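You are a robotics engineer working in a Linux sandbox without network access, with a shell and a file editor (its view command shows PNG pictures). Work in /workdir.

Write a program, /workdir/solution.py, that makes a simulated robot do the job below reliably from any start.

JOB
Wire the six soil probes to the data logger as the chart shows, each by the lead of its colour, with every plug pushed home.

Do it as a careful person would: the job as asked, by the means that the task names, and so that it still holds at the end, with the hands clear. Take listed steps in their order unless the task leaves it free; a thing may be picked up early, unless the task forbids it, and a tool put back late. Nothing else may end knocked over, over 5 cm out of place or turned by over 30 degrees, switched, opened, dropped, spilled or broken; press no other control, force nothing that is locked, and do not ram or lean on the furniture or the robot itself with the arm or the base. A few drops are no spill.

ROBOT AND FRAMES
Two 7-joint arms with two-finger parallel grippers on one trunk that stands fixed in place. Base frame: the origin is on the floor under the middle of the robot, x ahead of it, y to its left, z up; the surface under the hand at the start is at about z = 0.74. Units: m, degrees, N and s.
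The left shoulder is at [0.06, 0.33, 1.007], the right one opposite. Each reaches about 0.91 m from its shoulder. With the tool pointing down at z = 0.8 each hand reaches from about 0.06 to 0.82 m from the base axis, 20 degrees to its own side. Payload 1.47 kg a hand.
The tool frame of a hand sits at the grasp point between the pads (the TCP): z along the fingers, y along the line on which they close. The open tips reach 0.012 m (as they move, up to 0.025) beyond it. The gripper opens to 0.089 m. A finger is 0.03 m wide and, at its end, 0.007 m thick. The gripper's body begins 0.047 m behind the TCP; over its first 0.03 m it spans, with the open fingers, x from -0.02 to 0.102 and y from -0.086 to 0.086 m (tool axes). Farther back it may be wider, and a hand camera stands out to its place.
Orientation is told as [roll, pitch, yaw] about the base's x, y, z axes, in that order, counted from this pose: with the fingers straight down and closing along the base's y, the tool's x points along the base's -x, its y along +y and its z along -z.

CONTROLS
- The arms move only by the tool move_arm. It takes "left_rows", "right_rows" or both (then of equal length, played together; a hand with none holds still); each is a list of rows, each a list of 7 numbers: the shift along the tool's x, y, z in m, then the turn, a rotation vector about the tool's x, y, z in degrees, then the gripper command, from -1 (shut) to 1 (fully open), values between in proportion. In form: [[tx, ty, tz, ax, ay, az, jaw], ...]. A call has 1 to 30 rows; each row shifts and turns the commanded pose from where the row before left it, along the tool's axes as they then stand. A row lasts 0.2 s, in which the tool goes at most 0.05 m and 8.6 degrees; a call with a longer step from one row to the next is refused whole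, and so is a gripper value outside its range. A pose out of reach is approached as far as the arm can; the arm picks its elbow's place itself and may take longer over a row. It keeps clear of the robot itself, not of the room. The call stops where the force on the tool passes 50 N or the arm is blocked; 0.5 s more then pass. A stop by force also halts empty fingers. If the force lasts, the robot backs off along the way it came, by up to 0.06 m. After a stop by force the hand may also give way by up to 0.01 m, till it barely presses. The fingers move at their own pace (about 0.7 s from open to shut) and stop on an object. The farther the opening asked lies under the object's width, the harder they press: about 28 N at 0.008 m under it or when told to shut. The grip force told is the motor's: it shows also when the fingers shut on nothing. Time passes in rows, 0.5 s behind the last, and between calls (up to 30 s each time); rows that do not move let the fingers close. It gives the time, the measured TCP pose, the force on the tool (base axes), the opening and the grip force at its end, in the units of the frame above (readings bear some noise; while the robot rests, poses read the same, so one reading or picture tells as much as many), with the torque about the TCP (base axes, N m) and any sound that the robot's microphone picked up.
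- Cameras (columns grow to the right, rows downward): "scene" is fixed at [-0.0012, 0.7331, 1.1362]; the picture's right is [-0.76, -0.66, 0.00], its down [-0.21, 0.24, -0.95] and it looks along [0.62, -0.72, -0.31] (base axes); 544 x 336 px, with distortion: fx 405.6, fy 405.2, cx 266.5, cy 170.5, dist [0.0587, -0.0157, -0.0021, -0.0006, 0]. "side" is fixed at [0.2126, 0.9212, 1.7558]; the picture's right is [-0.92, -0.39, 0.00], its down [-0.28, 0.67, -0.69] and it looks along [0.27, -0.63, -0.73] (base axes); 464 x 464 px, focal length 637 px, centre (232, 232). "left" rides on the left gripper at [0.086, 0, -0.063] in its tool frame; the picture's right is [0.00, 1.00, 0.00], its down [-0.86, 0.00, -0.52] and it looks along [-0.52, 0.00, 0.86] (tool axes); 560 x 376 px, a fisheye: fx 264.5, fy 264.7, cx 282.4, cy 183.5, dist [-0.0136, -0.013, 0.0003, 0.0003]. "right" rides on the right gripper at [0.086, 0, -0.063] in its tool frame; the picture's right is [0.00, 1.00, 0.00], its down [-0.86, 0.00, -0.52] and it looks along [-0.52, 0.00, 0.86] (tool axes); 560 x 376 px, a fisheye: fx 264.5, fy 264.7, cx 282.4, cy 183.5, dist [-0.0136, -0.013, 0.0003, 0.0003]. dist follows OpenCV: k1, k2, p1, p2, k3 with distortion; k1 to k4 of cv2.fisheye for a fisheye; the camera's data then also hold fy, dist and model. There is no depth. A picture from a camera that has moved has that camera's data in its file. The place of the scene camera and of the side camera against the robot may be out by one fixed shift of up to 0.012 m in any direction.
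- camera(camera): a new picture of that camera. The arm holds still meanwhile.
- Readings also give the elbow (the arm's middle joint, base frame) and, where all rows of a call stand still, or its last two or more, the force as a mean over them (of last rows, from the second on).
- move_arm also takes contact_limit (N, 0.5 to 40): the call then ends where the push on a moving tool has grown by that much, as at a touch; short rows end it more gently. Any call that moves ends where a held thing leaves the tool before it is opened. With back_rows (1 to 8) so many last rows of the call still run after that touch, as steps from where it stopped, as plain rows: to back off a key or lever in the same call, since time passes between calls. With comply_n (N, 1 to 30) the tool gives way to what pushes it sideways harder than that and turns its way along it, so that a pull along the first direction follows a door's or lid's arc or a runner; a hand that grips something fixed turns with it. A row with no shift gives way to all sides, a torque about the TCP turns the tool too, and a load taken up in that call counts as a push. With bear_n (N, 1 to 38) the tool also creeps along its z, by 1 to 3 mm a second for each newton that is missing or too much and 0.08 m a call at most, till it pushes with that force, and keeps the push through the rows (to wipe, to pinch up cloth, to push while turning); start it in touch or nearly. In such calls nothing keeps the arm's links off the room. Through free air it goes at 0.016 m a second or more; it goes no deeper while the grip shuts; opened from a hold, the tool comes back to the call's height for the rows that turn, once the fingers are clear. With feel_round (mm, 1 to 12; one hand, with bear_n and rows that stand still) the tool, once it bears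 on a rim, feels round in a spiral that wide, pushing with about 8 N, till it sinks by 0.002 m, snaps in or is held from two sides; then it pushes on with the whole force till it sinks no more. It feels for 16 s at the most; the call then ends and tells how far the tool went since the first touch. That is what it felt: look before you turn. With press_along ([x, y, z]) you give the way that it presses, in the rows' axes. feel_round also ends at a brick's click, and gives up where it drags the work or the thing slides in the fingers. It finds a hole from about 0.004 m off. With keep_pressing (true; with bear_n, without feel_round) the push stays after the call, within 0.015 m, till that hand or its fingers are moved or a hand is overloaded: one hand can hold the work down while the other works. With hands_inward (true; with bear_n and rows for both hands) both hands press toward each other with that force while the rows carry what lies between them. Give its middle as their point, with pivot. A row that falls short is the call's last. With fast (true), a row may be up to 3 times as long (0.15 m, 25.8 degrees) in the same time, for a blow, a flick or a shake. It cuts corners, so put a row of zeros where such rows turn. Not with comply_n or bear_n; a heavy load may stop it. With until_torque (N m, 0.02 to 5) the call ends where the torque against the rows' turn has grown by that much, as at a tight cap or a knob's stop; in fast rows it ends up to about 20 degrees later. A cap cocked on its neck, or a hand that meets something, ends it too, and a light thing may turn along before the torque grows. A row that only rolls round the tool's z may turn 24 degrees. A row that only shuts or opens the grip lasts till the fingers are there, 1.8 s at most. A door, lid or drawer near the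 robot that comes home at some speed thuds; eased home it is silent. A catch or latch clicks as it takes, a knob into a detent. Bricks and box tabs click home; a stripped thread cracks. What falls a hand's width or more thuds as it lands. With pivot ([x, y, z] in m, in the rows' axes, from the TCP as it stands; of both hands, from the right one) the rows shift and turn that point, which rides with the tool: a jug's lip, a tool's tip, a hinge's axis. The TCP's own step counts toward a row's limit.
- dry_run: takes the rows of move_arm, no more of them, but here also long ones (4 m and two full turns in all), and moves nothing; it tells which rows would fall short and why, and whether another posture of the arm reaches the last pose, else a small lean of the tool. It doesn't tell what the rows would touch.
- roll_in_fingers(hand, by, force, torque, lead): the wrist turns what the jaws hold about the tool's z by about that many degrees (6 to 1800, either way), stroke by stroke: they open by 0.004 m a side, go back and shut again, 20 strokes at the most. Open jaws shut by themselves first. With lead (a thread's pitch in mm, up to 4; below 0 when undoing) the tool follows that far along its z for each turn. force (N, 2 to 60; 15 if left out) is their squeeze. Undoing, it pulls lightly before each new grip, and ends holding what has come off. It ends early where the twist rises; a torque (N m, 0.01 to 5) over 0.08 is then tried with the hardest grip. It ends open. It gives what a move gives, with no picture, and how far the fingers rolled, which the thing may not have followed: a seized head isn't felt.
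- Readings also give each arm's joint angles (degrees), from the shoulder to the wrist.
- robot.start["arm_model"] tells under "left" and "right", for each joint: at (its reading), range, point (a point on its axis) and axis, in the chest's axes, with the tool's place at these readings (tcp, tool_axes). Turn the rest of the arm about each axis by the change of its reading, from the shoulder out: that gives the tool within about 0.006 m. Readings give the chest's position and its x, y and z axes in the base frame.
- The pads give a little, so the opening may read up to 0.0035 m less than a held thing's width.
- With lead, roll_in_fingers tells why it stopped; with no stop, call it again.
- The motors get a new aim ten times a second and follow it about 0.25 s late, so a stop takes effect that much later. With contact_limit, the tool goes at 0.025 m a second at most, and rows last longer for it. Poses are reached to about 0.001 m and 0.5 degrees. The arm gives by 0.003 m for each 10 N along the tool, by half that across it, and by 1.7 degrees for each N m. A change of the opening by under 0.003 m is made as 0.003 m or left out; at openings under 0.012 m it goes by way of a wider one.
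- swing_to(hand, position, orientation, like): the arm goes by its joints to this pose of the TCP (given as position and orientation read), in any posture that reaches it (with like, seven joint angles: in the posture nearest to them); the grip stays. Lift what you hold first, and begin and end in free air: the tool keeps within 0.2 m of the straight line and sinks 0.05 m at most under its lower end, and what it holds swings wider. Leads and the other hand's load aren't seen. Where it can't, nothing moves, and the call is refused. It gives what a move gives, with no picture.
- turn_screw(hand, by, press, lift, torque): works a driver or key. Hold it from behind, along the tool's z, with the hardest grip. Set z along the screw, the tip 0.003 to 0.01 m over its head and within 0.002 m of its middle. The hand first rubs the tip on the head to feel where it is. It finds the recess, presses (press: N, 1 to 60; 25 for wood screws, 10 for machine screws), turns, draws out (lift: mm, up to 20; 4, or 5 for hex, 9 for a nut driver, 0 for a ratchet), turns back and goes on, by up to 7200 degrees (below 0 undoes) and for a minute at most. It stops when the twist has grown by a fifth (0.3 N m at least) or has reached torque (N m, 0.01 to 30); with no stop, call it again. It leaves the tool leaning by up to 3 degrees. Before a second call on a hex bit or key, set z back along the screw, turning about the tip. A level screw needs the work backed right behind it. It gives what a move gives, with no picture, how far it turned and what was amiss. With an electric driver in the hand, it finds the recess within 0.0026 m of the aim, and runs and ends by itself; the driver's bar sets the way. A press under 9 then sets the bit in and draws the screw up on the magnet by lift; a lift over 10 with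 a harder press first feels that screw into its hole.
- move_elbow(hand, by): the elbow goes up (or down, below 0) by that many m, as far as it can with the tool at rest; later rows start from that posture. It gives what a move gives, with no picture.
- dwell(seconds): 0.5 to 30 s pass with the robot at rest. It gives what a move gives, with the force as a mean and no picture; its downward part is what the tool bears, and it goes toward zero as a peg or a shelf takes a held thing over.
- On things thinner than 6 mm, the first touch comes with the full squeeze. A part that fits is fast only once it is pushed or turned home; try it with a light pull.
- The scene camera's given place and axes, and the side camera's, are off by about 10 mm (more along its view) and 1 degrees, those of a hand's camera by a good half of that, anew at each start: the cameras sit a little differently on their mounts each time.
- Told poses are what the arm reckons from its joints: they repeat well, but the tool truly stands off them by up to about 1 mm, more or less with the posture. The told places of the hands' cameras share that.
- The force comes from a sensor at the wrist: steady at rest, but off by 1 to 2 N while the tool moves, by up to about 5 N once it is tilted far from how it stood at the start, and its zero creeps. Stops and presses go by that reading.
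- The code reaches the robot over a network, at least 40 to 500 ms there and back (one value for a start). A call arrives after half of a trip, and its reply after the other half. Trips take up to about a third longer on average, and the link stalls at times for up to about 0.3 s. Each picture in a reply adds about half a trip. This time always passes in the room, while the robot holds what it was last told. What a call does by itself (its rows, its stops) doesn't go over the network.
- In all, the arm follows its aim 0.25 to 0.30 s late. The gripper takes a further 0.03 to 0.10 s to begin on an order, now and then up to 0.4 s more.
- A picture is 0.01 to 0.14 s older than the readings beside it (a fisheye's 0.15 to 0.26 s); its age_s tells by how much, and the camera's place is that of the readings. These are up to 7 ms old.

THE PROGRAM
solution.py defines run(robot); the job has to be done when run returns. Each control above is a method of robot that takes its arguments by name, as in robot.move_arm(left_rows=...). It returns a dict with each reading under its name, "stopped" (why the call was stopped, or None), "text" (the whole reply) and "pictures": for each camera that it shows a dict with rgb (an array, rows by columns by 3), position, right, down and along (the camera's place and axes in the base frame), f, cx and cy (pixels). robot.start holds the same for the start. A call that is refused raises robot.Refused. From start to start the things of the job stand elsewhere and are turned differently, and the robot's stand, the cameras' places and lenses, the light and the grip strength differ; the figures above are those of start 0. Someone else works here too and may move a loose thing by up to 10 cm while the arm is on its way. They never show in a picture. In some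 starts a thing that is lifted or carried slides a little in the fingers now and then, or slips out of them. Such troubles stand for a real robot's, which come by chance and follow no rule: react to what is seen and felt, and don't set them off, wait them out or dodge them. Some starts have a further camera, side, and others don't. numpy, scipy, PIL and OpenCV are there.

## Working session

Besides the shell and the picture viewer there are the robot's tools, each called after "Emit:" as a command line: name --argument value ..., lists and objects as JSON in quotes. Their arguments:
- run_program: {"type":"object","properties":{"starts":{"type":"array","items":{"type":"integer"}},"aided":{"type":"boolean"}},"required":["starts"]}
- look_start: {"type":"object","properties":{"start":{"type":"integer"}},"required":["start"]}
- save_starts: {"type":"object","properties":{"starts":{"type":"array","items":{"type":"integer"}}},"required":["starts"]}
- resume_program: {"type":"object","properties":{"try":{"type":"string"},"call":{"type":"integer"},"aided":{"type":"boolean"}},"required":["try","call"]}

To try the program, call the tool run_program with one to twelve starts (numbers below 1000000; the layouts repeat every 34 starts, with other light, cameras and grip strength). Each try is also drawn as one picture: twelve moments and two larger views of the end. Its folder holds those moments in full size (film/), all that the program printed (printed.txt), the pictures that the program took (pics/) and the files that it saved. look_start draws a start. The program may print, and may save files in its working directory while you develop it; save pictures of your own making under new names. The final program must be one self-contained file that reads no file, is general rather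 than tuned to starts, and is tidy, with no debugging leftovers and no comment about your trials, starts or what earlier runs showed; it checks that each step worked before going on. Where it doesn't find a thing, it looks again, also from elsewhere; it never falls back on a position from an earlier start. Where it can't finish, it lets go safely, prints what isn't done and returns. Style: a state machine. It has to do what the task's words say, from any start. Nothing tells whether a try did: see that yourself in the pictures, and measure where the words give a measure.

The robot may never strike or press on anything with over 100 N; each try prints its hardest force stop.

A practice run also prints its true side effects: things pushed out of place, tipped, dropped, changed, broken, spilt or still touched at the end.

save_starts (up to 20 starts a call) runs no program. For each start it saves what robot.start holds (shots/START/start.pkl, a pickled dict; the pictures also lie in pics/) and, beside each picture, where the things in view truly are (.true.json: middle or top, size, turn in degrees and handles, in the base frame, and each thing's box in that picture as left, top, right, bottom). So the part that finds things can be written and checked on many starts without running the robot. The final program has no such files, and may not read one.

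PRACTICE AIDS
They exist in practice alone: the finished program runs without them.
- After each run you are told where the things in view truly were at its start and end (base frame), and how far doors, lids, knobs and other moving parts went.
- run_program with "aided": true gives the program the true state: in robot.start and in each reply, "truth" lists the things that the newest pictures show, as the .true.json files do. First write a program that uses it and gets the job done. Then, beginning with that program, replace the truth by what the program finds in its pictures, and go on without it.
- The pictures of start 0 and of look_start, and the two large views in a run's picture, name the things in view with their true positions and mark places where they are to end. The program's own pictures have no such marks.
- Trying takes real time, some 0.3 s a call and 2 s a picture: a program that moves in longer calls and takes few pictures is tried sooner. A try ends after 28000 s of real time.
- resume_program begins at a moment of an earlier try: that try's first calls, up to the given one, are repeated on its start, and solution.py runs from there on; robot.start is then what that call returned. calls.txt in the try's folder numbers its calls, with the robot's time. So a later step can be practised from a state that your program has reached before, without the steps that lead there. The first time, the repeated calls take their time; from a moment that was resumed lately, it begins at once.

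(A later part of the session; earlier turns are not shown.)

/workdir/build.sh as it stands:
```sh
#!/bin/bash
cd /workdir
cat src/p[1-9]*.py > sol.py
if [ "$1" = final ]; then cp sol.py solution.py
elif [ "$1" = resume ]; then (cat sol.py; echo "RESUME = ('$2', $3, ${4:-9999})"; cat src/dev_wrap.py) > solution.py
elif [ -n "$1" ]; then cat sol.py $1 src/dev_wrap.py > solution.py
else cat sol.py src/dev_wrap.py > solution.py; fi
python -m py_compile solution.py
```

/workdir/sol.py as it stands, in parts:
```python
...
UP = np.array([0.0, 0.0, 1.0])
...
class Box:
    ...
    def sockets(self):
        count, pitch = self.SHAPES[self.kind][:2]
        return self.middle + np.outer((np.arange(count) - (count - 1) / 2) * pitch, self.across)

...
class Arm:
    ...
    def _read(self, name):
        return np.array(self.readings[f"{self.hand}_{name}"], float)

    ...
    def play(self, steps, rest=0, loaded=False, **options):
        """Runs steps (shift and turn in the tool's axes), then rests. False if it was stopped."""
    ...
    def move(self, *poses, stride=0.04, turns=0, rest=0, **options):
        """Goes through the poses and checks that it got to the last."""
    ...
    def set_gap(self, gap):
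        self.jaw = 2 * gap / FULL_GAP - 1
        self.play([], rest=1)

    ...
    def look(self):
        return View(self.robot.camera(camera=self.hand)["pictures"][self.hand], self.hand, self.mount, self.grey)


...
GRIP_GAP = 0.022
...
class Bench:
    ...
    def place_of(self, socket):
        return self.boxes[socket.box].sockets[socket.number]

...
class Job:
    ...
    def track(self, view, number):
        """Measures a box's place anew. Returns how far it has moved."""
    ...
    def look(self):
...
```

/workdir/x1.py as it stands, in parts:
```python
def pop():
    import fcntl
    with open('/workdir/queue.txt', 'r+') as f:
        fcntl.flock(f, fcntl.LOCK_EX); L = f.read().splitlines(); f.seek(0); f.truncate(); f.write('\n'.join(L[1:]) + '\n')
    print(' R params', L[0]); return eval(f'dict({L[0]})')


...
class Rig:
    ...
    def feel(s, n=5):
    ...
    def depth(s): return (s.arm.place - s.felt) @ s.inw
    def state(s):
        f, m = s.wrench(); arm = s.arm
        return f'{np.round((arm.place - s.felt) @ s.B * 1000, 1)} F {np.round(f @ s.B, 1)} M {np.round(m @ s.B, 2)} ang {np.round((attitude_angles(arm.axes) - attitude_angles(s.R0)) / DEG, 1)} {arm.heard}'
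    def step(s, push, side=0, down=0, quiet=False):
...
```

```bash
cd /workdir; grep -hv '^  #' runs/04[01]*/out.txt
```

```text
 R params st=('022_start29',68),strokes=[(7,22),(7,30),(7,40)]
 R felt [11.  -0.3  0.8] [0. 0. 0.] F [-1.   0.2  0.3] M [-0.01  0.01 -0.01] ang [-0.1 -1.1 -0.1]  centre [ 0. -1.  0.]
 R set [-0.1 -0.  -0.2] F [-4.4 -0.2  0.6] M [ 0.04 -0.02  0.02] ang [-0.2 -0.8  0. ] 
 R back [-5.8 -0.1 -0.4] F [-0.1  1.  -0.4] M [0.01 0.02 0.02] ang [-0.2 -0.6  0. ] 
 R hit 7 22 moved 10.8 [10.7  1.7 -2. ] F [-12.4   2.    1.9] M [ 0.    0.11 -0.06] ang [-0.1 -1.6  0.1] 
 R set [10.8  2.1 -1.5] F [-2.   2.  -0.2] M [-0.02  0.04 -0.03] ang [-0.8 -2.6  0. ] 
 R back [ 4.1  2.4 -1.4] F [-0.4  1.8  0. ] M [0.01 0.06 0.  ] ang [-1.1 -2.4  0.1] 
 R hit 7 30 moved 20.2 [31.   3.6 -2.9] F [-7.2  3.1  0.5] M [ 0.05  0.15 -0.34] ang [-1.6 -3.2  0.2] 
 R set [31.6  4.5 -2.1] F [-3.   0.   0.9] M [ 0.02  0.08 -0.02] ang [-3.7 -4.4  0.5] 
 R back [26.6  4.2 -2.5] F [ 3.  -0.6 -1. ] M [-0.    0.06 -0.01] ang [-3.7 -4.1  0.4] 
 R hit 7 40 moved 30.5 [62.1  6.  -2.7] F [-8.7  1.6  1.7] M [ 0.07  0.13 -0.47] ang [-4.3 -4.9  0.6] 
 R params st=('022_start29',68),strokes=[(7,32),(7,(49,-30))]
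 R felt [11.1 -0.3  0.8] [0. 0. 0.] F [-0.9  0.2  0.1] M [-0.02  0.01  0.  ] ang [-0.1 -1.1 -0.1]  centre [ 0. -1.  0.]
 R set [0.  0.  0.1] F [-4.4  0.3  0.7] M [-0.04 -0.03 -0.01] ang [-0.1 -1.3  0. ] 
 R back [-6.   0.  -0.2] F [-0.4  0.7 -0.1] M [0.02 0.03 0.01] ang [-0.1 -1.1  0. ] 
 R hit 7 32 moved 22.4 [22.4  2.5 -1.8] F [-7.   3.4 -0.5] M [ 0.04  0.12 -0.4 ] ang [-0.5 -1.8  0.2] 
 R set [22.7  3.5 -1.1] F [-2.6  0.3 -0.8] M [0.01 0.01 0.01] ang [-2.8 -2.9  0.1] 
 R back [18.   3.8 -1.1] F [ 2.9  0.8 -3.2] M [-0.01  0.09 -0.01] ang [-2.6 -2.7  0.1] 
 R hit 7 (49, -30) moved 13.2 [35.9  2.4 -1.1] F [-1.1 -2.  -1.5] M [-0.01  0.04 -0.  ] ang [-3.  -2.8  0. ] 
```

```bash
cd /workdir
cat >> x_lib.py <<'EOF'
    def twist(s, turns, **options):
        arm = s.arm; along = s.inw @ arm.axes
        pivot = (s.pin + s.inw * s.depth() - arm.place) @ arm.axes
        if 'bear_n' in options: options['press_along'] = along.tolist()
        arm.play([[0, 0, 0, *(t * along)] for t in turns], loaded=True, pivot=pivot.tolist(), **options)
EOF
cat > x_tw.py <<'EOF'
def run(robot):
    p = pop(); r = Rig(robot, p['st'], p.get('roll')); r.feel(); arm = r.arm
    S, D = p.get('side', 0), p.get('down', 0)
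    for push in (3, 6, 8, 10, 12):
        k = min(1, push / 8); r.step(push, S * k, D * k, quiet=push < 12)
    for n, push in enumerate((13, 14, 15, 16, 17, 18, 19, 20)):
        w = p.get('w', 2)
        r.twist([w, w, -w, -w, -w, -w, w, w], bear_n=push)
        print(' R twist', push, r.state())
        if 'snap' in arm.heard or r.depth() > 0.005: break
EOF
cat x_lib.py x_tw.py > x1.py; ./build.sh x1.py
cat > queue.txt <<'EOF'
st=('022_start29',68),roll=40,down=15,side=7
st=('022_start29',68),down=8,side=4
EOF
```

```text
(no output)
```

Emit:
resume_program --try "022_start29" --call 68

```text
start 29: the program ran to its end; ended at 178 s after 15 calls; force stops 0; side effects: yellow lead b is still touched; picture: runs/042_start29/film.png
truly, at the start (base frame, m): probe lead middle [0.387, 0.315, 0.744]; probe plug middle [0.321, 0.168, 0.746], turned 4.0 degrees; probe plug middle [0.361, 0.156, 0.746], turned 19.0 degrees; probe lead middle [0.466, 0.474, 0.743]; probe plug middle [0.433, 0.317, 0.747], turned -45.0 degrees; probe plug middle [0.471, 0.314, 0.746], turned 132.0 degrees; probe lead middle [0.38, 0.313, 0.744]; probe plug middle [0.433, 0.164, 0.746], turned -158.0 degrees; probe plug middle [0.469, 0.177, 0.746], turned -158.0 degrees; probe lead middle [0.377, -0.094, 0.743]; probe plug middle [0.337, 0.068, 0.746], turned -172.0 degrees; probe plug middle [0.375, 0.06, 0.746], turned 6.0 degrees; probe lead middle [0.446, -0.118, 0.742]; probe plug middle [0.419, 0.041, 0.746], turned 127.0 degrees; probe plug middle [0.456, 0.043, 0.746], turned 25.0 degrees; probe lead middle [0.52, -0.099, 0.742]
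truly, at the end (base frame, m): probe lead middle [0.387, 0.315, 0.743]; probe plug middle [0.321, 0.168, 0.746], turned 140.0 degrees; probe plug middle [0.36, 0.156, 0.747], turned 17.0 degrees; probe lead middle [0.464, 0.406, 0.751]; probe plug middle [0.429, 0.302, 0.747], turned -81.0 degrees; probe plug middle [0.567, 0.268, 0.784], turned -99.0 degrees; probe lead middle [0.38, 0.313, 0.744]; probe plug middle [0.433, 0.164, 0.746], turned -158.0 degrees; probe plug middle [0.469, 0.177, 0.746], turned -158.0 degrees; probe lead middle [0.377, -0.094, 0.743]; probe plug middle [0.337, 0.068, 0.746], turned -172.0 degrees; probe plug middle [0.375, 0.06, 0.746], turned 6.0 degrees; probe lead middle [0.446, -0.118, 0.742]; probe plug middle [0.419, 0.041, 0.746], turned 127.0 degrees; probe plug middle [0.456, 0.043, 0.746], turned 25.0 degrees; probe lead middle [0.521, -0.098, 0.743]
 0 not done 16 calls 30 s
```

Emit:
resume_program --try "022_start29" --call 68

```text
start 29: the program ran to its end; ended at 172 s after 11 calls; force stops 0; side effects: yellow lead b is still touched; picture: runs/043_start29/film.png
truly, at the start (base frame, m): probe lead middle [0.387, 0.315, 0.744]; probe plug middle [0.321, 0.168, 0.746], turned 4.0 degrees; probe plug middle [0.361, 0.156, 0.746], turned 19.0 degrees; probe lead middle [0.466, 0.474, 0.743]; probe plug middle [0.433, 0.317, 0.747], turned -45.0 degrees; probe plug middle [0.471, 0.314, 0.746], turned 132.0 degrees; probe lead middle [0.38, 0.313, 0.744]; probe plug middle [0.433, 0.164, 0.746], turned -158.0 degrees; probe plug middle [0.469, 0.177, 0.746], turned -158.0 degrees; probe lead middle [0.377, -0.094, 0.743]; probe plug middle [0.337, 0.068, 0.746], turned -172.0 degrees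; probe plug middle [0.375, 0.06, 0.746], turned 6.0 degrees; probe lead middle [0.446, -0.118, 0.742]; probe plug middle [0.419, 0.041, 0.746], turned 127.0 degrees; probe plug middle [0.456, 0.043, 0.746], turned 25.0 degrees; probe lead middle [0.52, -0.099, 0.742]
truly, at the end (base frame, m): probe lead middle [0.387, 0.315, 0.744]; probe plug middle [0.321, 0.168, 0.746], turned 35.0 degrees; probe plug middle [0.361, 0.156, 0.746], turned -7.0 degrees; probe lead middle [0.463, 0.403, 0.75]; probe plug middle [0.429, 0.305, 0.747], turned -7.0 degrees; probe plug middle [0.569, 0.267, 0.784], turned 107.0 degrees; probe lead middle [0.38, 0.313, 0.744]; probe plug middle [0.433, 0.164, 0.746], turned -158.0 degrees; probe plug middle [0.469, 0.177, 0.746], turned -158.0 degrees; probe lead middle [0.377, -0.094, 0.743]; probe plug middle [0.337, 0.068, 0.746], turned -172.0 degrees; probe plug middle [0.375, 0.06, 0.746], turned 6.0 degrees; probe lead middle [0.446, -0.118, 0.742]; probe plug middle [0.419, 0.041, 0.746], turned 127.0 degrees; probe plug middle [0.456, 0.043, 0.746], turned 25.0 degrees; probe lead middle [0.521, -0.098, 0.743]
 0 not done 12 calls 21 s
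```

```bash
cd /workdir; grep -hv '^  #' runs/04[23]*/out.txt
```

```text
 R params st=('022_start29',68),roll=40,down=15,side=7
 R felt [11.5 -0.7  0.6] [0. 0. 0.] F [-0.6  0.2 -0.1] M [-0.01 -0.   -0.  ] ang [-0.1 -1.1  0.5]  centre [ 0. -1.  0.]
 R 12 7 15 [ 0.  -0.4 -1.1] F [-11.3   7.8  14. ] M [-0.03  0.03  0.  ] ang [ 0.6 -0.7  0.4] 
 R twist 13 [ 1.   0.1 -1.5] F [-10.7   7.4  12.1] M [-0.03  0.08  0.06] ang [ 0.6 -1.   0.5] 
 R twist 14 [ 1.3  0.3 -1.6] F [-12.5   7.6  13.8] M [-0.02  0.1   0.04] ang [ 0.7 -0.8  0.1] 
 R twist 15 [ 1.5  0.2 -1.5] F [-14.4   7.5  13.4] M [0.01 0.09 0.03] ang [ 0.5 -1.2  0.5] 
 R twist 16 [ 1.8  0.4 -1.5] F [-14.4   7.9  13. ] M [-0.02  0.15  0.1 ] ang [ 0.5 -1.4  0.2] 
 R twist 17 [ 2.   0.5 -1.7] F [-16.8   7.2  14.6] M [0.   0.15 0.11] ang [ 0.6 -1.1  0.5] 
 R twist 18 [ 2.1  0.7 -1.5] F [-18.1   7.4  14.1] M [-0.01  0.13  0.06] ang [ 0.2 -1.5  0.6] 
 R twist 19 [ 3.7  0.8 -2.1] F [-14.9   8.7  13.5] M [-0.04  0.24  0.13] ang [ 0.4 -1.5  0.4] 
 R twist 20 [ 6.   1.2 -2. ] F [-18.6   7.9  14.3] M [0.01 0.19 0.06] ang [ 0.3 -1.9  0.5] 
 R params st=('022_start29',68),down=8,side=4
 R felt [11.1 -0.6 -0.9] [0. 0. 0.] F [-1.8 -0.3 -0.8] M [0.   0.01 0.01] ang [ 0.1 -0.3 -0.1]  centre [ 0. -1.  0.]
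 R 12 4 8 [ 0.7 -0.3  0.3] F [-8.9  4.6  5.9] M [ 0.02 -0.01  0.02] ang [ 0.4 -1.2  0. ] 
 R twist 13 [ 1.6 -0.3  0.1] F [-11.5   4.2   6.3] M [0.01 0.04 0.01] ang [ 0.4 -1.2 -0.1] 
 R twist 14 [ 2.1 -0.1  0. ] F [-14.8   3.7   7.6] M [-0.01  0.1   0.01] ang [ 0.3 -1.5 -0.3] 
 R twist 15 [ 3.8 -0.1  0.1] F [-14.2   4.2   7.7] M [-0.02  0.12 -0.05] ang [ 0.3 -1.7 -0.2] 
 R twist 16 [ 6.6 -0.1 -0.1] F [-14.9   4.7   8.3] M [ 0.05  0.16 -0.02] ang [ 0.2 -1.7 -0.1] heard: snap
```

```bash
cd /workdir && cat > x_tw.py <<'EOF'
def run(robot):
    p = pop(); r = Rig(robot, p['st'], p.get('roll')); r.feel(); arm = r.arm
    S, D = p.get('side', 0), p.get('down', 0); out = []
    for push in (3, 6, 8, 10, 12):
        k = min(1, push / 8); r.step(push, S * k, D * k, quiet=True)
    for push in np.arange(13, 26):
        w = p.get('w', 2)
        r.step(push, S, D, quiet=True); out.append(f' R {push} {r.state()}')
        if 'snap' in arm.heard or r.depth() > 0.005: break
        if w:
            r.twist([w, w, -w, -w, -w, -w, w, w]); out.append(f' R tw {r.state()}')
        if 'snap' in arm.heard or r.depth() > 0.005: break
    print('\n'.join(out[-7:]))
EOF
cat x_lib.py x_tw.py > x1.py; ./build.sh x1.py
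cat > queue.txt <<'EOF'
st=('022_start29',163),roll=-40,down=14,side=-4,w=0
st=('022_start29',163),roll=-40,down=14,side=-4,w=2
st=('022_start29',163),down=0,w=2
EOF
```

```text
(no output)
```

Emit:
resume_program --try "022_start29" --call 163

```text
start 29: the program ran to its end; ended at 402 s after 12 calls; force stops 0; side effects: white lead b is still touched; picture: runs/044_start29/film.png
truly, at the start (base frame, m): probe lead middle [0.387, 0.315, 0.744]; probe plug middle [0.321, 0.168, 0.746], turned 4.0 degrees; probe plug middle [0.361, 0.156, 0.746], turned 19.0 degrees; probe lead middle [0.466, 0.474, 0.743]; probe plug middle [0.433, 0.317, 0.747], turned -45.0 degrees; probe plug middle [0.471, 0.314, 0.746], turned 132.0 degrees; probe lead middle [0.38, 0.313, 0.744]; probe plug middle [0.433, 0.164, 0.746], turned -158.0 degrees; probe plug middle [0.469, 0.177, 0.746], turned -158.0 degrees; probe lead middle [0.377, -0.094, 0.743]; probe plug middle [0.337, 0.068, 0.746], turned -172.0 degrees; probe plug middle [0.375, 0.06, 0.746], turned 6.0 degrees; probe lead middle [0.446, -0.118, 0.742]; probe plug middle [0.419, 0.041, 0.746], turned 127.0 degrees; probe plug middle [0.456, 0.043, 0.746], turned 25.0 degrees; probe lead middle [0.52, -0.099, 0.742]
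truly, at the end (base frame, m): probe lead middle [0.387, 0.314, 0.743]; probe plug middle [0.321, 0.168, 0.747], turned 45.0 degrees; probe plug middle [0.36, 0.155, 0.747], turned 168.0 degrees; probe lead middle [0.461, 0.427, 0.743]; probe plug middle [0.429, 0.3, 0.747], turned -88.0 degrees; probe plug middle [0.514, 0.251, 0.747], turned -162.0 degrees; probe lead middle [0.384, 0.311, 0.744]; probe plug middle [0.433, 0.164, 0.747], turned -158.0 degrees; probe plug middle [0.471, 0.17, 0.747], turned -154.0 degrees; probe lead middle [0.377, -0.094, 0.743]; probe plug middle [0.337, 0.067, 0.747], turned -175.0 degrees; probe plug middle [0.375, 0.06, 0.747], turned 8.0 degrees; probe lead middle [0.428, -0.156, 0.756]; probe plug middle [0.413, 0.014, 0.747], turned 1.0 degrees; probe plug middle [0.564, -0.108, 0.783], turned -93.0 degrees; probe lead middle [0.521, -0.098, 0.743]
 0 not done 13 calls 31 s
```

Emit:
resume_program --try "022_start29" --call 163

```text
start 29: the program ran to its end; ended at 400 s after 10 calls; force stops 0; side effects: white lead b is still touched; sand box is still touched; picture: runs/045_start29/film.png
truly, at the start (base frame, m): probe lead middle [0.387, 0.315, 0.744]; probe plug middle [0.321, 0.168, 0.746], turned 4.0 degrees; probe plug middle [0.361, 0.156, 0.746], turned 19.0 degrees; probe lead middle [0.466, 0.474, 0.743]; probe plug middle [0.433, 0.317, 0.747], turned -45.0 degrees; probe plug middle [0.471, 0.314, 0.746], turned 132.0 degrees; probe lead middle [0.38, 0.313, 0.744]; probe plug middle [0.433, 0.164, 0.746], turned -158.0 degrees; probe plug middle [0.469, 0.177, 0.746], turned -158.0 degrees; probe lead middle [0.377, -0.094, 0.743]; probe plug middle [0.337, 0.068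, 0.746], turned -172.0 degrees; probe plug middle [0.375, 0.06, 0.746], turned 6.0 degrees; probe lead middle [0.446, -0.118, 0.742]; probe plug middle [0.419, 0.041, 0.746], turned 127.0 degrees; probe plug middle [0.456, 0.043, 0.746], turned 25.0 degrees; probe lead middle [0.52, -0.099, 0.742]
truly, at the end (base frame, m): probe lead middle [0.387, 0.314, 0.743]; probe plug middle [0.321, 0.168, 0.747], turned 45.0 degrees; probe plug middle [0.36, 0.155, 0.747], turned 168.0 degrees; probe lead middle [0.461, 0.427, 0.743]; probe plug middle [0.429, 0.3, 0.747], turned -88.0 degrees; probe plug middle [0.514, 0.251, 0.747], turned -162.0 degrees; probe lead middle [0.384, 0.311, 0.744]; probe plug middle [0.433, 0.164, 0.747], turned -158.0 degrees; probe plug middle [0.471, 0.17, 0.747], turned -154.0 degrees; probe lead middle [0.377, -0.094, 0.743]; probe plug middle [0.337, 0.067, 0.747], turned -175.0 degrees; probe plug middle [0.375, 0.06, 0.747], turned 8.0 degrees; probe lead middle [0.426, -0.155, 0.757]; probe plug middle [0.412, 0.014, 0.747], turned 1.0 degrees; probe plug middle [0.561, -0.108, 0.784], turned -93.0 degrees; probe lead middle [0.521, -0.098, 0.743]
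 0 not done 11 calls 32 s
```

Emit:
resume_program --try "022_start29" --call 163

```text
start 29: the program ran to its end; ended at 388 s after 11 calls; force stops 0; side effects: white lead b is still touched; picture: runs/046_start29/film.png
truly, at the start (base frame, m): probe lead middle [0.387, 0.315, 0.744]; probe plug middle [0.321, 0.168, 0.746], turned 4.0 degrees; probe plug middle [0.361, 0.156, 0.746], turned 19.0 degrees; probe lead middle [0.466, 0.474, 0.743]; probe plug middle [0.433, 0.317, 0.747], turned -45.0 degrees; probe plug middle [0.471, 0.314, 0.746], turned 132.0 degrees; probe lead middle [0.38, 0.313, 0.744]; probe plug middle [0.433, 0.164, 0.746], turned -158.0 degrees; probe plug middle [0.469, 0.177, 0.746], turned -158.0 degrees; probe lead middle [0.377, -0.094, 0.743]; probe plug middle [0.337, 0.068, 0.746], turned -172.0 degrees; probe plug middle [0.375, 0.06, 0.746], turned 6.0 degrees; probe lead middle [0.446, -0.118, 0.742]; probe plug middle [0.419, 0.041, 0.746], turned 127.0 degrees; probe plug middle [0.456, 0.043, 0.746], turned 25.0 degrees; probe lead middle [0.52, -0.099, 0.742]
truly, at the end (base frame, m): probe lead middle [0.387, 0.314, 0.743]; probe plug middle [0.321, 0.168, 0.747], turned 45.0 degrees; probe plug middle [0.36, 0.155, 0.747], turned 168.0 degrees; probe lead middle [0.461, 0.427, 0.743]; probe plug middle [0.429, 0.3, 0.747], turned -88.0 degrees; probe plug middle [0.514, 0.251, 0.747], turned -162.0 degrees; probe lead middle [0.384, 0.311, 0.744]; probe plug middle [0.433, 0.164, 0.747], turned -158.0 degrees; probe plug middle [0.471, 0.17, 0.747], turned -154.0 degrees; probe lead middle [0.376, -0.094, 0.743]; probe plug middle [0.337, 0.067, 0.747], turned -176.0 degrees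; probe plug middle [0.375, 0.06, 0.747], turned 12.0 degrees; probe lead middle [0.432, -0.154, 0.749]; probe plug middle [0.421, 0.015, 0.747], turned 166.0 degrees; probe plug middle [0.562, -0.109, 0.785], turned 8.0 degrees; probe lead middle [0.521, -0.098, 0.743]
 0 not done 12 calls 17 s
```

```bash
cd /workdir; grep -hv '^  #' runs/04[456]*/out.txt
```

```text
 R params st=('022_start29',163),roll=-40,down=14,side=-4,w=0
 R felt [12.  -2.1 -0.4] [0. 0. 0.] F [-6.  -0.2 -0.5] M [ 0.25 -0.36  0.28] ang [-0.1  1.7  0.8]  centre [-0.  1.  0.]
 R 13 [ 1.5 -0.1 -1.6] F [-11.2   2.2  10.7] M [-0.14 -0.17  0.11] ang [ 0.5  1.7 -0.6] 
 R 14 [ 0.9 -0.5 -2.1] F [-10.7   1.9  13.1] M [-0.03  0.21 -0.11] ang [ 0.3  3.6 -0.7] 
 R 15 [ 1.6 -0.4 -2.1] F [-12.    1.2  10. ] M [-0.06 -0.04 -0.03] ang [ 0.5  2.  -0.7] 
 R 16 [ 2.5 -0.4 -2.3] F [-11.6   1.6  12.7] M [-0.02  0.16 -0.21] ang [ 0.1  2.3 -0.9] 
 R 17 [ 8.6  1.6 -2.1] F [-7.5  1.3  9.5] M [ 0.1  -0.03 -0.18] ang [-0.3  1.3 -0.5] 
 R params st=('022_start29',163),roll=-40,down=14,side=-4,w=2
 R felt [12.  -2.1 -0.4] [0. 0. 0.] F [-6.  -0.2 -0.5] M [ 0.25 -0.36  0.28] ang [-0.1  1.7  0.8]  centre [-0.  1.  0.]
 R 13 [ 0.9 -0.1 -1.6] F [-10.9   2.   11.1] M [-0.37 -0.63  0.52] ang [ 0.2  2.  -0.7] 
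 R tw [ 4.7  1.3 -1.7] F [-3.3  0.3  9.4] M [-0.02  0.02 -0.03] ang [ 0.1  1.5 -0.7] 
 R 14 [ 5.   1.4 -1.8] F [-4.4  0.7 10.2] M [-0.    0.01 -0.07] ang [-0.   1.5 -0.8] 
 R params st=('022_start29',163),down=0,w=2
 R felt [12.8 -0.4  0.7] [0. 0. 0.] F [-1.4 -0.5  0.2] M [ 0.01 -0.05  0.01] ang [-0.6 -1.2 -0.2]  centre [-0.  1.  0.]
 R 13 [ 0.8 -0.5 -0.7] F [-12.   -0.1   0. ] M [ 0.03 -0.01  0.02] ang [ 0.1 -0.1 -0.1] 
 R tw [ 1.5 -0.2 -0.6] F [-8.8 -2.4 -2.8] M [0.03 0.01 0.02] ang [ 0.3 -0.2 -0.5] 
 R 14 [ 1.6 -0.3 -0.6] F [-13.   -0.3  -1.1] M [ 0.01 -0.01  0.02] ang [ 0.4 -0.3 -0.4] 
 R tw [ 4.9 -0.3 -0.8] F [-6.5 -2.3 -3.2] M [ 0.05 -0.01  0.01] ang [ 0.6  0.3 -0.5] heard: snap
```

```bash
cd /workdir && cat > x_tw.py <<'EOF'
def run(robot):
    p = pop(); r = Rig(robot, p['st'], p.get('roll')); r.feel(); arm = r.arm
    S, D = p.get('side', 0), p.get('down', 0); out = []
    for push in (4, 7, 9):
        k = min(1, push / 7); r.step(push, S * k, D * k, quiet=True)
    for push in np.arange(10, 22, p.get('inc', 0.7)):
        w = p.get('w', 2)
        r.step(push - 1, S, D, quiet=True)
        if 'snap' in arm.heard or r.depth() > 0.006: out.append(f' R {push:.1f} step {r.state()}'); break
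        r.twist([w, w, -w, -w, -w, -w, w, w], bear_n=float(push - r.F0 @ r.inw)); out.append(f' R {push:.1f} {r.state()}')
        if 'snap' in arm.heard or r.depth() > 0.006: break
    print('\n'.join(out[-7:]), r.F0)
EOF
cat x_lib.py x_tw.py > x1.py; ./build.sh x1.py
cat > queue.txt <<'EOF'
st=('022_start29',163),down=0
st=('022_start29',163),down=7
st=('022_start29',163),down=7,w=0
EOF
```

```text
(no output)
```

Emit:
resume_program --try "022_start29" --call 163

```text
start 29: the program ran to its end; ended at 392 s after 12 calls; force stops 0; side effects: white lead b is still touched; picture: runs/047_start29/film.png
truly, at the start (base frame, m): probe lead middle [0.387, 0.315, 0.744]; probe plug middle [0.321, 0.168, 0.746], turned 4.0 degrees; probe plug middle [0.361, 0.156, 0.746], turned 19.0 degrees; probe lead middle [0.466, 0.474, 0.743]; probe plug middle [0.433, 0.317, 0.747], turned -45.0 degrees; probe plug middle [0.471, 0.314, 0.746], turned 132.0 degrees; probe lead middle [0.38, 0.313, 0.744]; probe plug middle [0.433, 0.164, 0.746], turned -158.0 degrees; probe plug middle [0.469, 0.177, 0.746], turned -158.0 degrees; probe lead middle [0.377, -0.094, 0.743]; probe plug middle [0.337, 0.068, 0.746], turned -172.0 degrees; probe plug middle [0.375, 0.06, 0.746], turned 6.0 degrees; probe lead middle [0.446, -0.118, 0.742]; probe plug middle [0.419, 0.041, 0.746], turned 127.0 degrees; probe plug middle [0.456, 0.043, 0.746], turned 25.0 degrees; probe lead middle [0.52, -0.099, 0.742]
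truly, at the end (base frame, m): probe lead middle [0.387, 0.314, 0.743]; probe plug middle [0.321, 0.168, 0.747], turned 45.0 degrees; probe plug middle [0.36, 0.155, 0.747], turned 168.0 degrees; probe lead middle [0.461, 0.427, 0.743]; probe plug middle [0.429, 0.3, 0.747], turned -88.0 degrees; probe plug middle [0.514, 0.251, 0.747], turned -162.0 degrees; probe lead middle [0.384, 0.311, 0.744]; probe plug middle [0.433, 0.164, 0.747], turned -158.0 degrees; probe plug middle [0.471, 0.17, 0.747], turned -154.0 degrees; probe lead middle [0.376, -0.094, 0.743]; probe plug middle [0.337, 0.067, 0.747], turned -175.0 degrees; probe plug middle [0.375, 0.06, 0.747], turned 11.0 degrees; probe lead middle [0.432, -0.154, 0.749]; probe plug middle [0.421, 0.015, 0.747], turned 164.0 degrees; probe plug middle [0.561, -0.109, 0.785], turned 62.0 degrees; probe lead middle [0.521, -0.098, 0.743]
 0 not done 13 calls 20 s
```

Emit:
resume_program --try "022_start29" --call 163

```text
start 29: the program ran to its end; ended at 398 s after 15 calls; force stops 0; side effects: white lead b is still touched; picture: runs/048_start29/film.png
truly, at the start (base frame, m): probe lead middle [0.387, 0.315, 0.744]; probe plug middle [0.321, 0.168, 0.746], turned 4.0 degrees; probe plug middle [0.361, 0.156, 0.746], turned 19.0 degrees; probe lead middle [0.466, 0.474, 0.743]; probe plug middle [0.433, 0.317, 0.747], turned -45.0 degrees; probe plug middle [0.471, 0.314, 0.746], turned 132.0 degrees; probe lead middle [0.38, 0.313, 0.744]; probe plug middle [0.433, 0.164, 0.746], turned -158.0 degrees; probe plug middle [0.469, 0.177, 0.746], turned -158.0 degrees; probe lead middle [0.377, -0.094, 0.743]; probe plug middle [0.337, 0.068, 0.746], turned -172.0 degrees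; probe plug middle [0.375, 0.06, 0.746], turned 6.0 degrees; probe lead middle [0.446, -0.118, 0.742]; probe plug middle [0.419, 0.041, 0.746], turned 127.0 degrees; probe plug middle [0.456, 0.043, 0.746], turned 25.0 degrees; probe lead middle [0.52, -0.099, 0.742]
truly, at the end (base frame, m): probe lead middle [0.387, 0.314, 0.743]; probe plug middle [0.321, 0.168, 0.747], turned 45.0 degrees; probe plug middle [0.36, 0.155, 0.747], turned 168.0 degrees; probe lead middle [0.461, 0.427, 0.743]; probe plug middle [0.429, 0.3, 0.747], turned -88.0 degrees; probe plug middle [0.514, 0.251, 0.747], turned -162.0 degrees; probe lead middle [0.384, 0.311, 0.744]; probe plug middle [0.433, 0.164, 0.747], turned -158.0 degrees; probe plug middle [0.471, 0.17, 0.747], turned -154.0 degrees; probe lead middle [0.376, -0.094, 0.743]; probe plug middle [0.337, 0.068, 0.746], turned -171.0 degrees; probe plug middle [0.375, 0.06, 0.746], turned 5.0 degrees; probe lead middle [0.432, -0.155, 0.749]; probe plug middle [0.421, 0.015, 0.747], turned 166.0 degrees; probe plug middle [0.562, -0.109, 0.785], turned 14.0 degrees; probe lead middle [0.521, -0.098, 0.743]
 0 not done 16 calls 27 s
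```

Emit:
resume_program --try "022_start29" --call 163

```text
start 29: the program ran to its end; ended at 416 s after 26 calls; force stops 0; side effects: white lead b is still touched; picture: runs/049_start29/film.png
truly, at the start (base frame, m): probe lead middle [0.387, 0.315, 0.744]; probe plug middle [0.321, 0.168, 0.746], turned 4.0 degrees; probe plug middle [0.361, 0.156, 0.746], turned 19.0 degrees; probe lead middle [0.466, 0.474, 0.743]; probe plug middle [0.433, 0.317, 0.747], turned -45.0 degrees; probe plug middle [0.471, 0.314, 0.746], turned 132.0 degrees; probe lead middle [0.38, 0.313, 0.744]; probe plug middle [0.433, 0.164, 0.746], turned -158.0 degrees; probe plug middle [0.469, 0.177, 0.746], turned -158.0 degrees; probe lead middle [0.377, -0.094, 0.743]; probe plug middle [0.337, 0.068, 0.746], turned -172.0 degrees; probe plug middle [0.375, 0.06, 0.746], turned 6.0 degrees; probe lead middle [0.446, -0.118, 0.742]; probe plug middle [0.419, 0.041, 0.746], turned 127.0 degrees; probe plug middle [0.456, 0.043, 0.746], turned 25.0 degrees; probe lead middle [0.52, -0.099, 0.742]
truly, at the end (base frame, m): probe lead middle [0.387, 0.314, 0.743]; probe plug middle [0.321, 0.168, 0.747], turned 45.0 degrees; probe plug middle [0.36, 0.155, 0.747], turned 168.0 degrees; probe lead middle [0.461, 0.427, 0.743]; probe plug middle [0.429, 0.3, 0.747], turned -88.0 degrees; probe plug middle [0.514, 0.251, 0.747], turned -162.0 degrees; probe lead middle [0.384, 0.311, 0.744]; probe plug middle [0.433, 0.164, 0.747], turned -158.0 degrees; probe plug middle [0.471, 0.17, 0.747], turned -154.0 degrees; probe lead middle [0.376, -0.094, 0.743]; probe plug middle [0.337, 0.067, 0.747], turned -176.0 degrees; probe plug middle [0.375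, 0.06, 0.747], turned 12.0 degrees; probe lead middle [0.432, -0.154, 0.749]; probe plug middle [0.421, 0.015, 0.747], turned 161.0 degrees; probe plug middle [0.562, -0.109, 0.785], turned 6.0 degrees; probe lead middle [0.521, -0.098, 0.743]
 0 not done 27 calls 33 s
```

```bash
cd /workdir; grep -hv '^  #' runs/04[789]*/out.txt
```

```text
 R params st=('022_start29',163),down=0
 R felt [12.6 -1.2  0.5] [0. 0. 0.] F [-0.3 -0.5 -0.3] M [ 0.03 -0.    0.01] ang [ 0.2 -0.8  0.4]  centre [-0.  1.  0.]
 R 10.0 [ 1.2  0.2 -0.7] F [-9.3  0.3 -0.6] M [0.02 0.   0.01] ang [0.4 0.3 0.2] 
 R 10.7 [ 1.5  0.4 -0.8] F [-9.6 -0.3  0.1] M [0.03 0.01 0.  ] ang [0.2 0.5 0.2] 
 R 11.4 [ 3.3 -0.1 -0.6] F [-7.9 -0.7 -1.3] M [0.02 0.01 0.  ] ang [0.5 0.3 0.3] 
 R 12.1 step [ 5.1  0.1 -0.8] F [-8.  -1.2 -1.3] M [ 0.03 -0.02  0.01] ang [0.4 0.4 0.3] heard: snap [ 0.5  0.2 -0.2]
 R params st=('022_start29',163),down=7
 R felt [12.4 -1.2  0.5] [0. 0. 0.] F [-1.  -0.4  0.4] M [-0.01 -0.01  0.  ] ang [ 0.5 -0.7  0.3]  centre [-0.  1.  0.]
 R 10.0 [ 1.3  0.4 -1. ] F [-7.8 -1.1  5.3] M [-0.   -0.02  0.01] ang [0.1 0.1 0.1] 
 R 10.7 [ 1.8  0.4 -1.4] F [-10.7   0.9   7.4] M [0.02 0.   0.  ] ang [ 0.1 -0.   0.1] 
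 R 11.4 [ 2.2  0.1 -1.4] F [-13.    0.7   8.2] M [-0.01  0.06  0.01] ang [ 0.2 -0.2  0.1] 
 R 12.1 [ 2.7 -0.  -1.4] F [-13.1   0.7   7.5] M [-0.02  0.04  0.  ] ang [ 0.4 -0.9  0.4] 
 R 12.8 [ 6.6  0.3 -1.2] F [-12.3  -0.2   7.5] M [-0.04  0.11 -0.03] ang [ 0.5 -1.3  0.2] heard: snap [ 0.5  0.2 -0.3]
 R params st=('022_start29',163),down=7,w=0
 R felt [12.4 -0.8  0.4] [0. 0. 0.] F [-1.2 -1.  -0.4] M [ 0.03 -0.04  0.01] ang [-0.1 -0.6  0. ]  centre [-0.  1.  0.]
 R 12.8 [ 1.  -0.3 -1.4] F [-10.2  -1.    5.4] M [0.02 0.01 0.03] ang [0.9 1.  0. ] 
 R 13.5 [ 1.2 -0.5 -1.4] F [-13.5   0.9   8.3] M [ 0.01  0.05 -0.  ] ang [1.1 0.8 0. ] 
 R 14.2 [ 1.7 -0.7 -1.2] F [-14.5   0.7   7.6] M [ 0.02 -0.01 -0.  ] ang [1.3 0.1 0.3] 
 R 14.9 [ 2.  -0.8 -1.1] F [-15.7   0.4   7.9] M [ 0.05  0.02 -0.  ] ang [ 1.2 -0.   0.3] 
 R 15.6 [ 2.3 -0.8 -1.2] F [-16.4   1.3   7.4] M [ 0.01 -0.   -0.02] ang [ 1.2 -0.1  0.4] 
 R 16.3 [ 2.4 -0.7 -1.3] F [-16.8   0.3   8.5] M [0.02 0.07 0.  ] ang [ 1.2 -0.1  0.3] 
 R 17.0 step [ 6.5 -0.1 -1.2] F [-7.  -3.4  2.9] M [-0.01 -0.01  0.02] ang [ 0.6 -0.3 -0.1] heard: snap [ 0.5  0.3 -0.2]
```

```bash
cd /workdir
cat > x_tw.py <<'EOF'
def run(robot):
    p = pop(); r = Rig(robot, p['st'], p.get('roll')); r.feel(); arm = r.arm
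    S, D = p.get('side', 0), p.get('down', 0); out = []
    for push in (3, 4):
        r.step(push, S, D, quiet=True)
    w, n = p['w'], p['n']; cycle = n * [w] + 2 * n * [-w] + n * [w]
    for push in p['F']:
        r.twist(cycle * (30 // len(cycle)), bear_n=float(push - r.F0 @ r.inw)); out.append(f' R {push:.1f} {r.state()}')
        if 'snap' in arm.heard or r.depth() > 0.008: break
    print('\n'.join(out), r.F0)
EOF
cat x_lib.py x_tw.py > x1.py; ./build.sh x1.py
cat > queue.txt <<'EOF'
st=('022_start29',163),w=6,n=2,F=(4,5,6,7,8,9,10,11,12)
st=('022_start29',163),w=8,n=1,F=(4,5,6,7,8,9,10,11,12)
EOF
```

```text
(no output)
```

Emit:
resume_program --try "022_start29" --call 163

```text
start 29: the program ran to its end; ended at 406 s after 9 calls; force stops 0; side effects: white lead b is still touched; picture: runs/050_start29/film.png
truly, at the start (base frame, m): probe lead middle [0.387, 0.315, 0.744]; probe plug middle [0.321, 0.168, 0.746], turned 4.0 degrees; probe plug middle [0.361, 0.156, 0.746], turned 19.0 degrees; probe lead middle [0.466, 0.474, 0.743]; probe plug middle [0.433, 0.317, 0.747], turned -45.0 degrees; probe plug middle [0.471, 0.314, 0.746], turned 132.0 degrees; probe lead middle [0.38, 0.313, 0.744]; probe plug middle [0.433, 0.164, 0.746], turned -158.0 degrees; probe plug middle [0.469, 0.177, 0.746], turned -158.0 degrees; probe lead middle [0.377, -0.094, 0.743]; probe plug middle [0.337, 0.068, 0.746], turned -172.0 degrees; probe plug middle [0.375, 0.06, 0.746], turned 6.0 degrees; probe lead middle [0.446, -0.118, 0.742]; probe plug middle [0.419, 0.041, 0.746], turned 127.0 degrees; probe plug middle [0.456, 0.043, 0.746], turned 25.0 degrees; probe lead middle [0.52, -0.099, 0.742]
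truly, at the end (base frame, m): probe lead middle [0.387, 0.314, 0.743]; probe plug middle [0.321, 0.168, 0.747], turned 45.0 degrees; probe plug middle [0.36, 0.155, 0.747], turned 168.0 degrees; probe lead middle [0.461, 0.427, 0.743]; probe plug middle [0.429, 0.3, 0.747], turned -88.0 degrees; probe plug middle [0.514, 0.251, 0.747], turned -162.0 degrees; probe lead middle [0.384, 0.311, 0.744]; probe plug middle [0.433, 0.164, 0.747], turned -158.0 degrees; probe plug middle [0.471, 0.17, 0.747], turned -154.0 degrees; probe lead middle [0.376, -0.094, 0.743]; probe plug middle [0.337, 0.068, 0.746], turned -171.0 degrees; probe plug middle [0.375, 0.06, 0.746], turned 5.0 degrees; probe lead middle [0.432, -0.155, 0.75]; probe plug middle [0.421, 0.015, 0.747], turned 168.0 degrees; probe plug middle [0.562, -0.109, 0.786], turned 134.0 degrees; probe lead middle [0.521, -0.098, 0.743]
 0 not done 10 calls 38 s
```

Emit:
resume_program --try "022_start29" --call 163

```text
start 29: the program ran to its end; ended at 410 s after 9 calls; force stops 0; side effects: white lead b is still touched; picture: runs/051_start29/film.png
truly, at the start (base frame, m): probe lead middle [0.387, 0.315, 0.744]; probe plug middle [0.321, 0.168, 0.746], turned 4.0 degrees; probe plug middle [0.361, 0.156, 0.746], turned 19.0 degrees; probe lead middle [0.466, 0.474, 0.743]; probe plug middle [0.433, 0.317, 0.747], turned -45.0 degrees; probe plug middle [0.471, 0.314, 0.746], turned 132.0 degrees; probe lead middle [0.38, 0.313, 0.744]; probe plug middle [0.433, 0.164, 0.746], turned -158.0 degrees; probe plug middle [0.469, 0.177, 0.746], turned -158.0 degrees; probe lead middle [0.377, -0.094, 0.743]; probe plug middle [0.337, 0.068, 0.746], turned -172.0 degrees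; probe plug middle [0.375, 0.06, 0.746], turned 6.0 degrees; probe lead middle [0.446, -0.118, 0.742]; probe plug middle [0.419, 0.041, 0.746], turned 127.0 degrees; probe plug middle [0.456, 0.043, 0.746], turned 25.0 degrees; probe lead middle [0.52, -0.099, 0.742]
truly, at the end (base frame, m): probe lead middle [0.387, 0.314, 0.743]; probe plug middle [0.321, 0.168, 0.747], turned 45.0 degrees; probe plug middle [0.36, 0.155, 0.747], turned 168.0 degrees; probe lead middle [0.461, 0.427, 0.743]; probe plug middle [0.429, 0.3, 0.747], turned -88.0 degrees; probe plug middle [0.514, 0.251, 0.747], turned -162.0 degrees; probe lead middle [0.384, 0.311, 0.744]; probe plug middle [0.433, 0.164, 0.747], turned -158.0 degrees; probe plug middle [0.471, 0.17, 0.747], turned -154.0 degrees; probe lead middle [0.376, -0.094, 0.743]; probe plug middle [0.337, 0.068, 0.746], turned -171.0 degrees; probe plug middle [0.375, 0.06, 0.746], turned 5.0 degrees; probe lead middle [0.432, -0.155, 0.749]; probe plug middle [0.421, 0.015, 0.747], turned 165.0 degrees; probe plug middle [0.562, -0.109, 0.785], turned 90.0 degrees; probe lead middle [0.521, -0.098, 0.743]
 0 not done 10 calls 49 s
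```

```bash
cd /workdir; grep -hv '^  #' runs/05[01]*/out.txt
```

```text
 R params st=('022_start29',163),w=6,n=2,F=(4,5,6,7,8,9,10,11,12)
 R felt [12.4 -1.2  0.5] [0. 0. 0.] F [-1.  -0.4  0.4] M [-0.01 -0.01  0.  ] ang [ 0.5 -0.7  0.3]  centre [-0.  1.  0.]
 R 4.0 [2.6 0.3 0. ] F [-0.1 -3.7 -2.4] M [-0.02  0.01 -0.  ] ang [ 0.4 -0.1  0.3] 
 R 5.0 [3.  0.2 0. ] F [-3.1 -4.4 -1.6] M [-0.02  0.03  0.01] ang [ 0.3 -0.1  0.5] 
 R 6.0 [3.6 0.4 0.1] F [-5.  -3.4 -0.9] M [-0.04 -0.03 -0.02] ang [ 0.2 -0.4  0.2] 
 R 7.0 [ 4.2  0.4 -0.1] F [-5.5 -3.  -1. ] M [-0.01 -0.01 -0.  ] ang [ 0.3 -0.4  0.5] 
 R 8.0 [ 8.1  0.5 -0.2] F [-6.5 -2.6  0. ] M [-0.03  0.01  0.  ] ang [ 0.2 -0.4  0.5] heard: snap [ 0.5  0.2 -0.3]
 R params st=('022_start29',163),w=8,n=1,F=(4,5,6,7,8,9,10,11,12)
 R felt [12.4 -1.2  0.5] [0. 0. 0.] F [-1.  -0.4  0.4] M [-0.01 -0.01  0.  ] ang [ 0.5 -0.7  0.3]  centre [-0.  1.  0.]
 R 4.0 [ 1.1  0.2 -0.2] F [-5.1 -2.9 -0.8] M [-0.02  0.   -0.01] ang [ 0.4 -0.4  0.4] 
 R 5.0 [ 1.6  0.4 -0.1] F [-5.1 -3.7 -1. ] M [0.   0.02 0.01] ang [ 0.2 -0.4  0.2] 
 R 6.0 [2.6 0.5 0.3] F [-5.4 -3.8 -0.3] M [-0.01 -0.   -0.01] ang [ 0.3 -0.2  0.3] 
 R 7.0 [3.2 0.3 0.5] F [-6.4 -3.3  0.5] M [0.02 0.04 0.  ] ang [ 0.3 -0.5  0.1] 
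 R 8.0 [7.3 0.4 0.6] F [-6.8 -3.6  0.1] M [ 0.04 -0.01  0.02] ang [ 0.1 -0.4  0.2] heard: snap [ 0.5  0.2 -0.3]
```

```bash
cd /workdir
cat > x_tw.py <<'EOF'
def run(robot):
    p = pop(); r = Rig(robot, p['st'], p.get('roll')); r.feel(); arm = r.arm
    S, D = p.get('side', 0), p.get('down', 0); out = []
    w, n = p['w'], p['n']; cycle = n * [w] + 2 * n * [-w] + n * [w]
    for push in p['F']:
        r.step(push - 2, S, D, quiet=True)
        r.twist(cycle * p.get('reps', 1), bear_n=float(push - r.F0 @ r.inw)); out.append(f' R {push:.1f} {r.state()}')
        if 'snap' in arm.heard or r.depth() > 0.009: break
    print('\n'.join(out), r.F0, arm._read('finger_force'))
    box = r.box; arm.set_gap(GRIP_GAP); arm.aim = arm.pose; inward = r.inw
    arm.move((arm.place - 0.003 * inward, arm.axes), (arm.place + 0.04 * UP - 0.02 * inward, arm.axes), rest=2)
    r.s.done = True; r.job.track(arm.look(), r.s.box)
    print(' R socket moved', np.round((r.b.place_of(r.s) - box.sockets[r.s.number]) @ r.B * 1000, 1))
EOF
cat x_lib.py x_tw.py > x1.py; ./build.sh x1.py
cat > queue.txt <<'EOF'
st=('022_start29',68),w=6,n=2,F=(8,8,8,9,9,9,10,10)
st=('022_start29',68),w=4,n=3,F=(8,8,8,9,9,9,10,10)
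st=('022_start29',68),w=8,n=2,F=(7,7,7,8,8,8,9,9,10)
EOF
```

```text
(no output)
```

Emit:
resume_program --try "022_start29" --call 68

```text
start 29: the program ran to its end; ended at 181 s after 19 calls; force stops 0; side effects: none; picture: runs/052_start29/film.png
truly, at the start (base frame, m): probe lead middle [0.387, 0.315, 0.744]; probe plug middle [0.321, 0.168, 0.746], turned 4.0 degrees; probe plug middle [0.361, 0.156, 0.746], turned 19.0 degrees; probe lead middle [0.466, 0.474, 0.743]; probe plug middle [0.433, 0.317, 0.747], turned -45.0 degrees; probe plug middle [0.471, 0.314, 0.746], turned 132.0 degrees; probe lead middle [0.38, 0.313, 0.744]; probe plug middle [0.433, 0.164, 0.746], turned -158.0 degrees; probe plug middle [0.469, 0.177, 0.746], turned -158.0 degrees; probe lead middle [0.377, -0.094, 0.743]; probe plug middle [0.337, 0.068, 0.746], turned -172.0 degrees; probe plug middle [0.375, 0.06, 0.746], turned 6.0 degrees; probe lead middle [0.446, -0.118, 0.742]; probe plug middle [0.419, 0.041, 0.746], turned 127.0 degrees; probe plug middle [0.456, 0.043, 0.746], turned 25.0 degrees; probe lead middle [0.52, -0.099, 0.742]
truly, at the end (base frame, m): probe lead middle [0.387, 0.315, 0.743]; probe plug middle [0.321, 0.168, 0.746], turned 97.0 degrees; probe plug middle [0.36, 0.156, 0.746], turned 158.0 degrees; probe lead middle [0.464, 0.404, 0.751]; probe plug middle [0.428, 0.304, 0.747], turned -14.0 degrees; probe plug middle [0.569, 0.267, 0.785], turned 83.0 degrees; probe lead middle [0.38, 0.313, 0.744]; probe plug middle [0.433, 0.164, 0.746], turned -158.0 degrees; probe plug middle [0.469, 0.177, 0.746], turned -158.0 degrees; probe lead middle [0.377, -0.094, 0.743]; probe plug middle [0.337, 0.068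, 0.746], turned -172.0 degrees; probe plug middle [0.375, 0.06, 0.746], turned 6.0 degrees; probe lead middle [0.446, -0.118, 0.742]; probe plug middle [0.419, 0.041, 0.746], turned 127.0 degrees; probe plug middle [0.456, 0.043, 0.746], turned 25.0 degrees; probe lead middle [0.521, -0.098, 0.743]
 0 not done 20 calls 30 s
```

Emit:
resume_program --try "022_start29" --call 68

```text
start 29: the program ran to its end; ended at 195 s after 19 calls; force stops 0; side effects: none; picture: runs/053_start29/film.png
truly, at the start (base frame, m): probe lead middle [0.387, 0.315, 0.744]; probe plug middle [0.321, 0.168, 0.746], turned 4.0 degrees; probe plug middle [0.361, 0.156, 0.746], turned 19.0 degrees; probe lead middle [0.466, 0.474, 0.743]; probe plug middle [0.433, 0.317, 0.747], turned -45.0 degrees; probe plug middle [0.471, 0.314, 0.746], turned 132.0 degrees; probe lead middle [0.38, 0.313, 0.744]; probe plug middle [0.433, 0.164, 0.746], turned -158.0 degrees; probe plug middle [0.469, 0.177, 0.746], turned -158.0 degrees; probe lead middle [0.377, -0.094, 0.743]; probe plug middle [0.337, 0.068, 0.746], turned -172.0 degrees; probe plug middle [0.375, 0.06, 0.746], turned 6.0 degrees; probe lead middle [0.446, -0.118, 0.742]; probe plug middle [0.419, 0.041, 0.746], turned 127.0 degrees; probe plug middle [0.456, 0.043, 0.746], turned 25.0 degrees; probe lead middle [0.52, -0.099, 0.742]
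truly, at the end (base frame, m): probe lead middle [0.387, 0.315, 0.743]; probe plug middle [0.321, 0.168, 0.746], turned 108.0 degrees; probe plug middle [0.36, 0.156, 0.746], turned 117.0 degrees; probe lead middle [0.464, 0.404, 0.751]; probe plug middle [0.428, 0.304, 0.747], turned -19.0 degrees; probe plug middle [0.569, 0.268, 0.785], turned 80.0 degrees; probe lead middle [0.38, 0.313, 0.744]; probe plug middle [0.433, 0.164, 0.746], turned -158.0 degrees; probe plug middle [0.469, 0.177, 0.746], turned -158.0 degrees; probe lead middle [0.377, -0.094, 0.743]; probe plug middle [0.337, 0.068, 0.746], turned -172.0 degrees; probe plug middle [0.375, 0.06, 0.746], turned 6.0 degrees; probe lead middle [0.446, -0.118, 0.742]; probe plug middle [0.419, 0.041, 0.746], turned 127.0 degrees; probe plug middle [0.456, 0.043, 0.746], turned 25.0 degrees; probe lead middle [0.521, -0.098, 0.743]
 0 not done 20 calls 48 s
```

Emit:
resume_program --try "022_start29" --call 68

```text
start 29: the program ran to its end; ended at 195 s after 23 calls; force stops 0; side effects: none; picture: runs/054_start29/film.png
truly, at the start (base frame, m): probe lead middle [0.387, 0.315, 0.744]; probe plug middle [0.321, 0.168, 0.746], turned 4.0 degrees; probe plug middle [0.361, 0.156, 0.746], turned 19.0 degrees; probe lead middle [0.466, 0.474, 0.743]; probe plug middle [0.433, 0.317, 0.747], turned -45.0 degrees; probe plug middle [0.471, 0.314, 0.746], turned 132.0 degrees; probe lead middle [0.38, 0.313, 0.744]; probe plug middle [0.433, 0.164, 0.746], turned -158.0 degrees; probe plug middle [0.469, 0.177, 0.746], turned -158.0 degrees; probe lead middle [0.377, -0.094, 0.743]; probe plug middle [0.337, 0.068, 0.746], turned -172.0 degrees; probe plug middle [0.375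, 0.06, 0.746], turned 6.0 degrees; probe lead middle [0.446, -0.118, 0.742]; probe plug middle [0.419, 0.041, 0.746], turned 127.0 degrees; probe plug middle [0.456, 0.043, 0.746], turned 25.0 degrees; probe lead middle [0.52, -0.099, 0.742]
truly, at the end (base frame, m): probe lead middle [0.387, 0.315, 0.743]; probe plug middle [0.321, 0.168, 0.746], turned 90.0 degrees; probe plug middle [0.36, 0.156, 0.746], turned 146.0 degrees; probe lead middle [0.465, 0.404, 0.751]; probe plug middle [0.429, 0.302, 0.747], turned -24.0 degrees; probe plug middle [0.569, 0.268, 0.785], turned 77.0 degrees; probe lead middle [0.38, 0.313, 0.744]; probe plug middle [0.433, 0.164, 0.746], turned -158.0 degrees; probe plug middle [0.469, 0.177, 0.746], turned -158.0 degrees; probe lead middle [0.377, -0.094, 0.743]; probe plug middle [0.337, 0.068, 0.746], turned -172.0 degrees; probe plug middle [0.375, 0.06, 0.746], turned 6.0 degrees; probe lead middle [0.446, -0.118, 0.742]; probe plug middle [0.419, 0.041, 0.746], turned 127.0 degrees; probe plug middle [0.456, 0.043, 0.746], turned 25.0 degrees; probe lead middle [0.521, -0.098, 0.743]
 0 not done 24 calls 49 s
```

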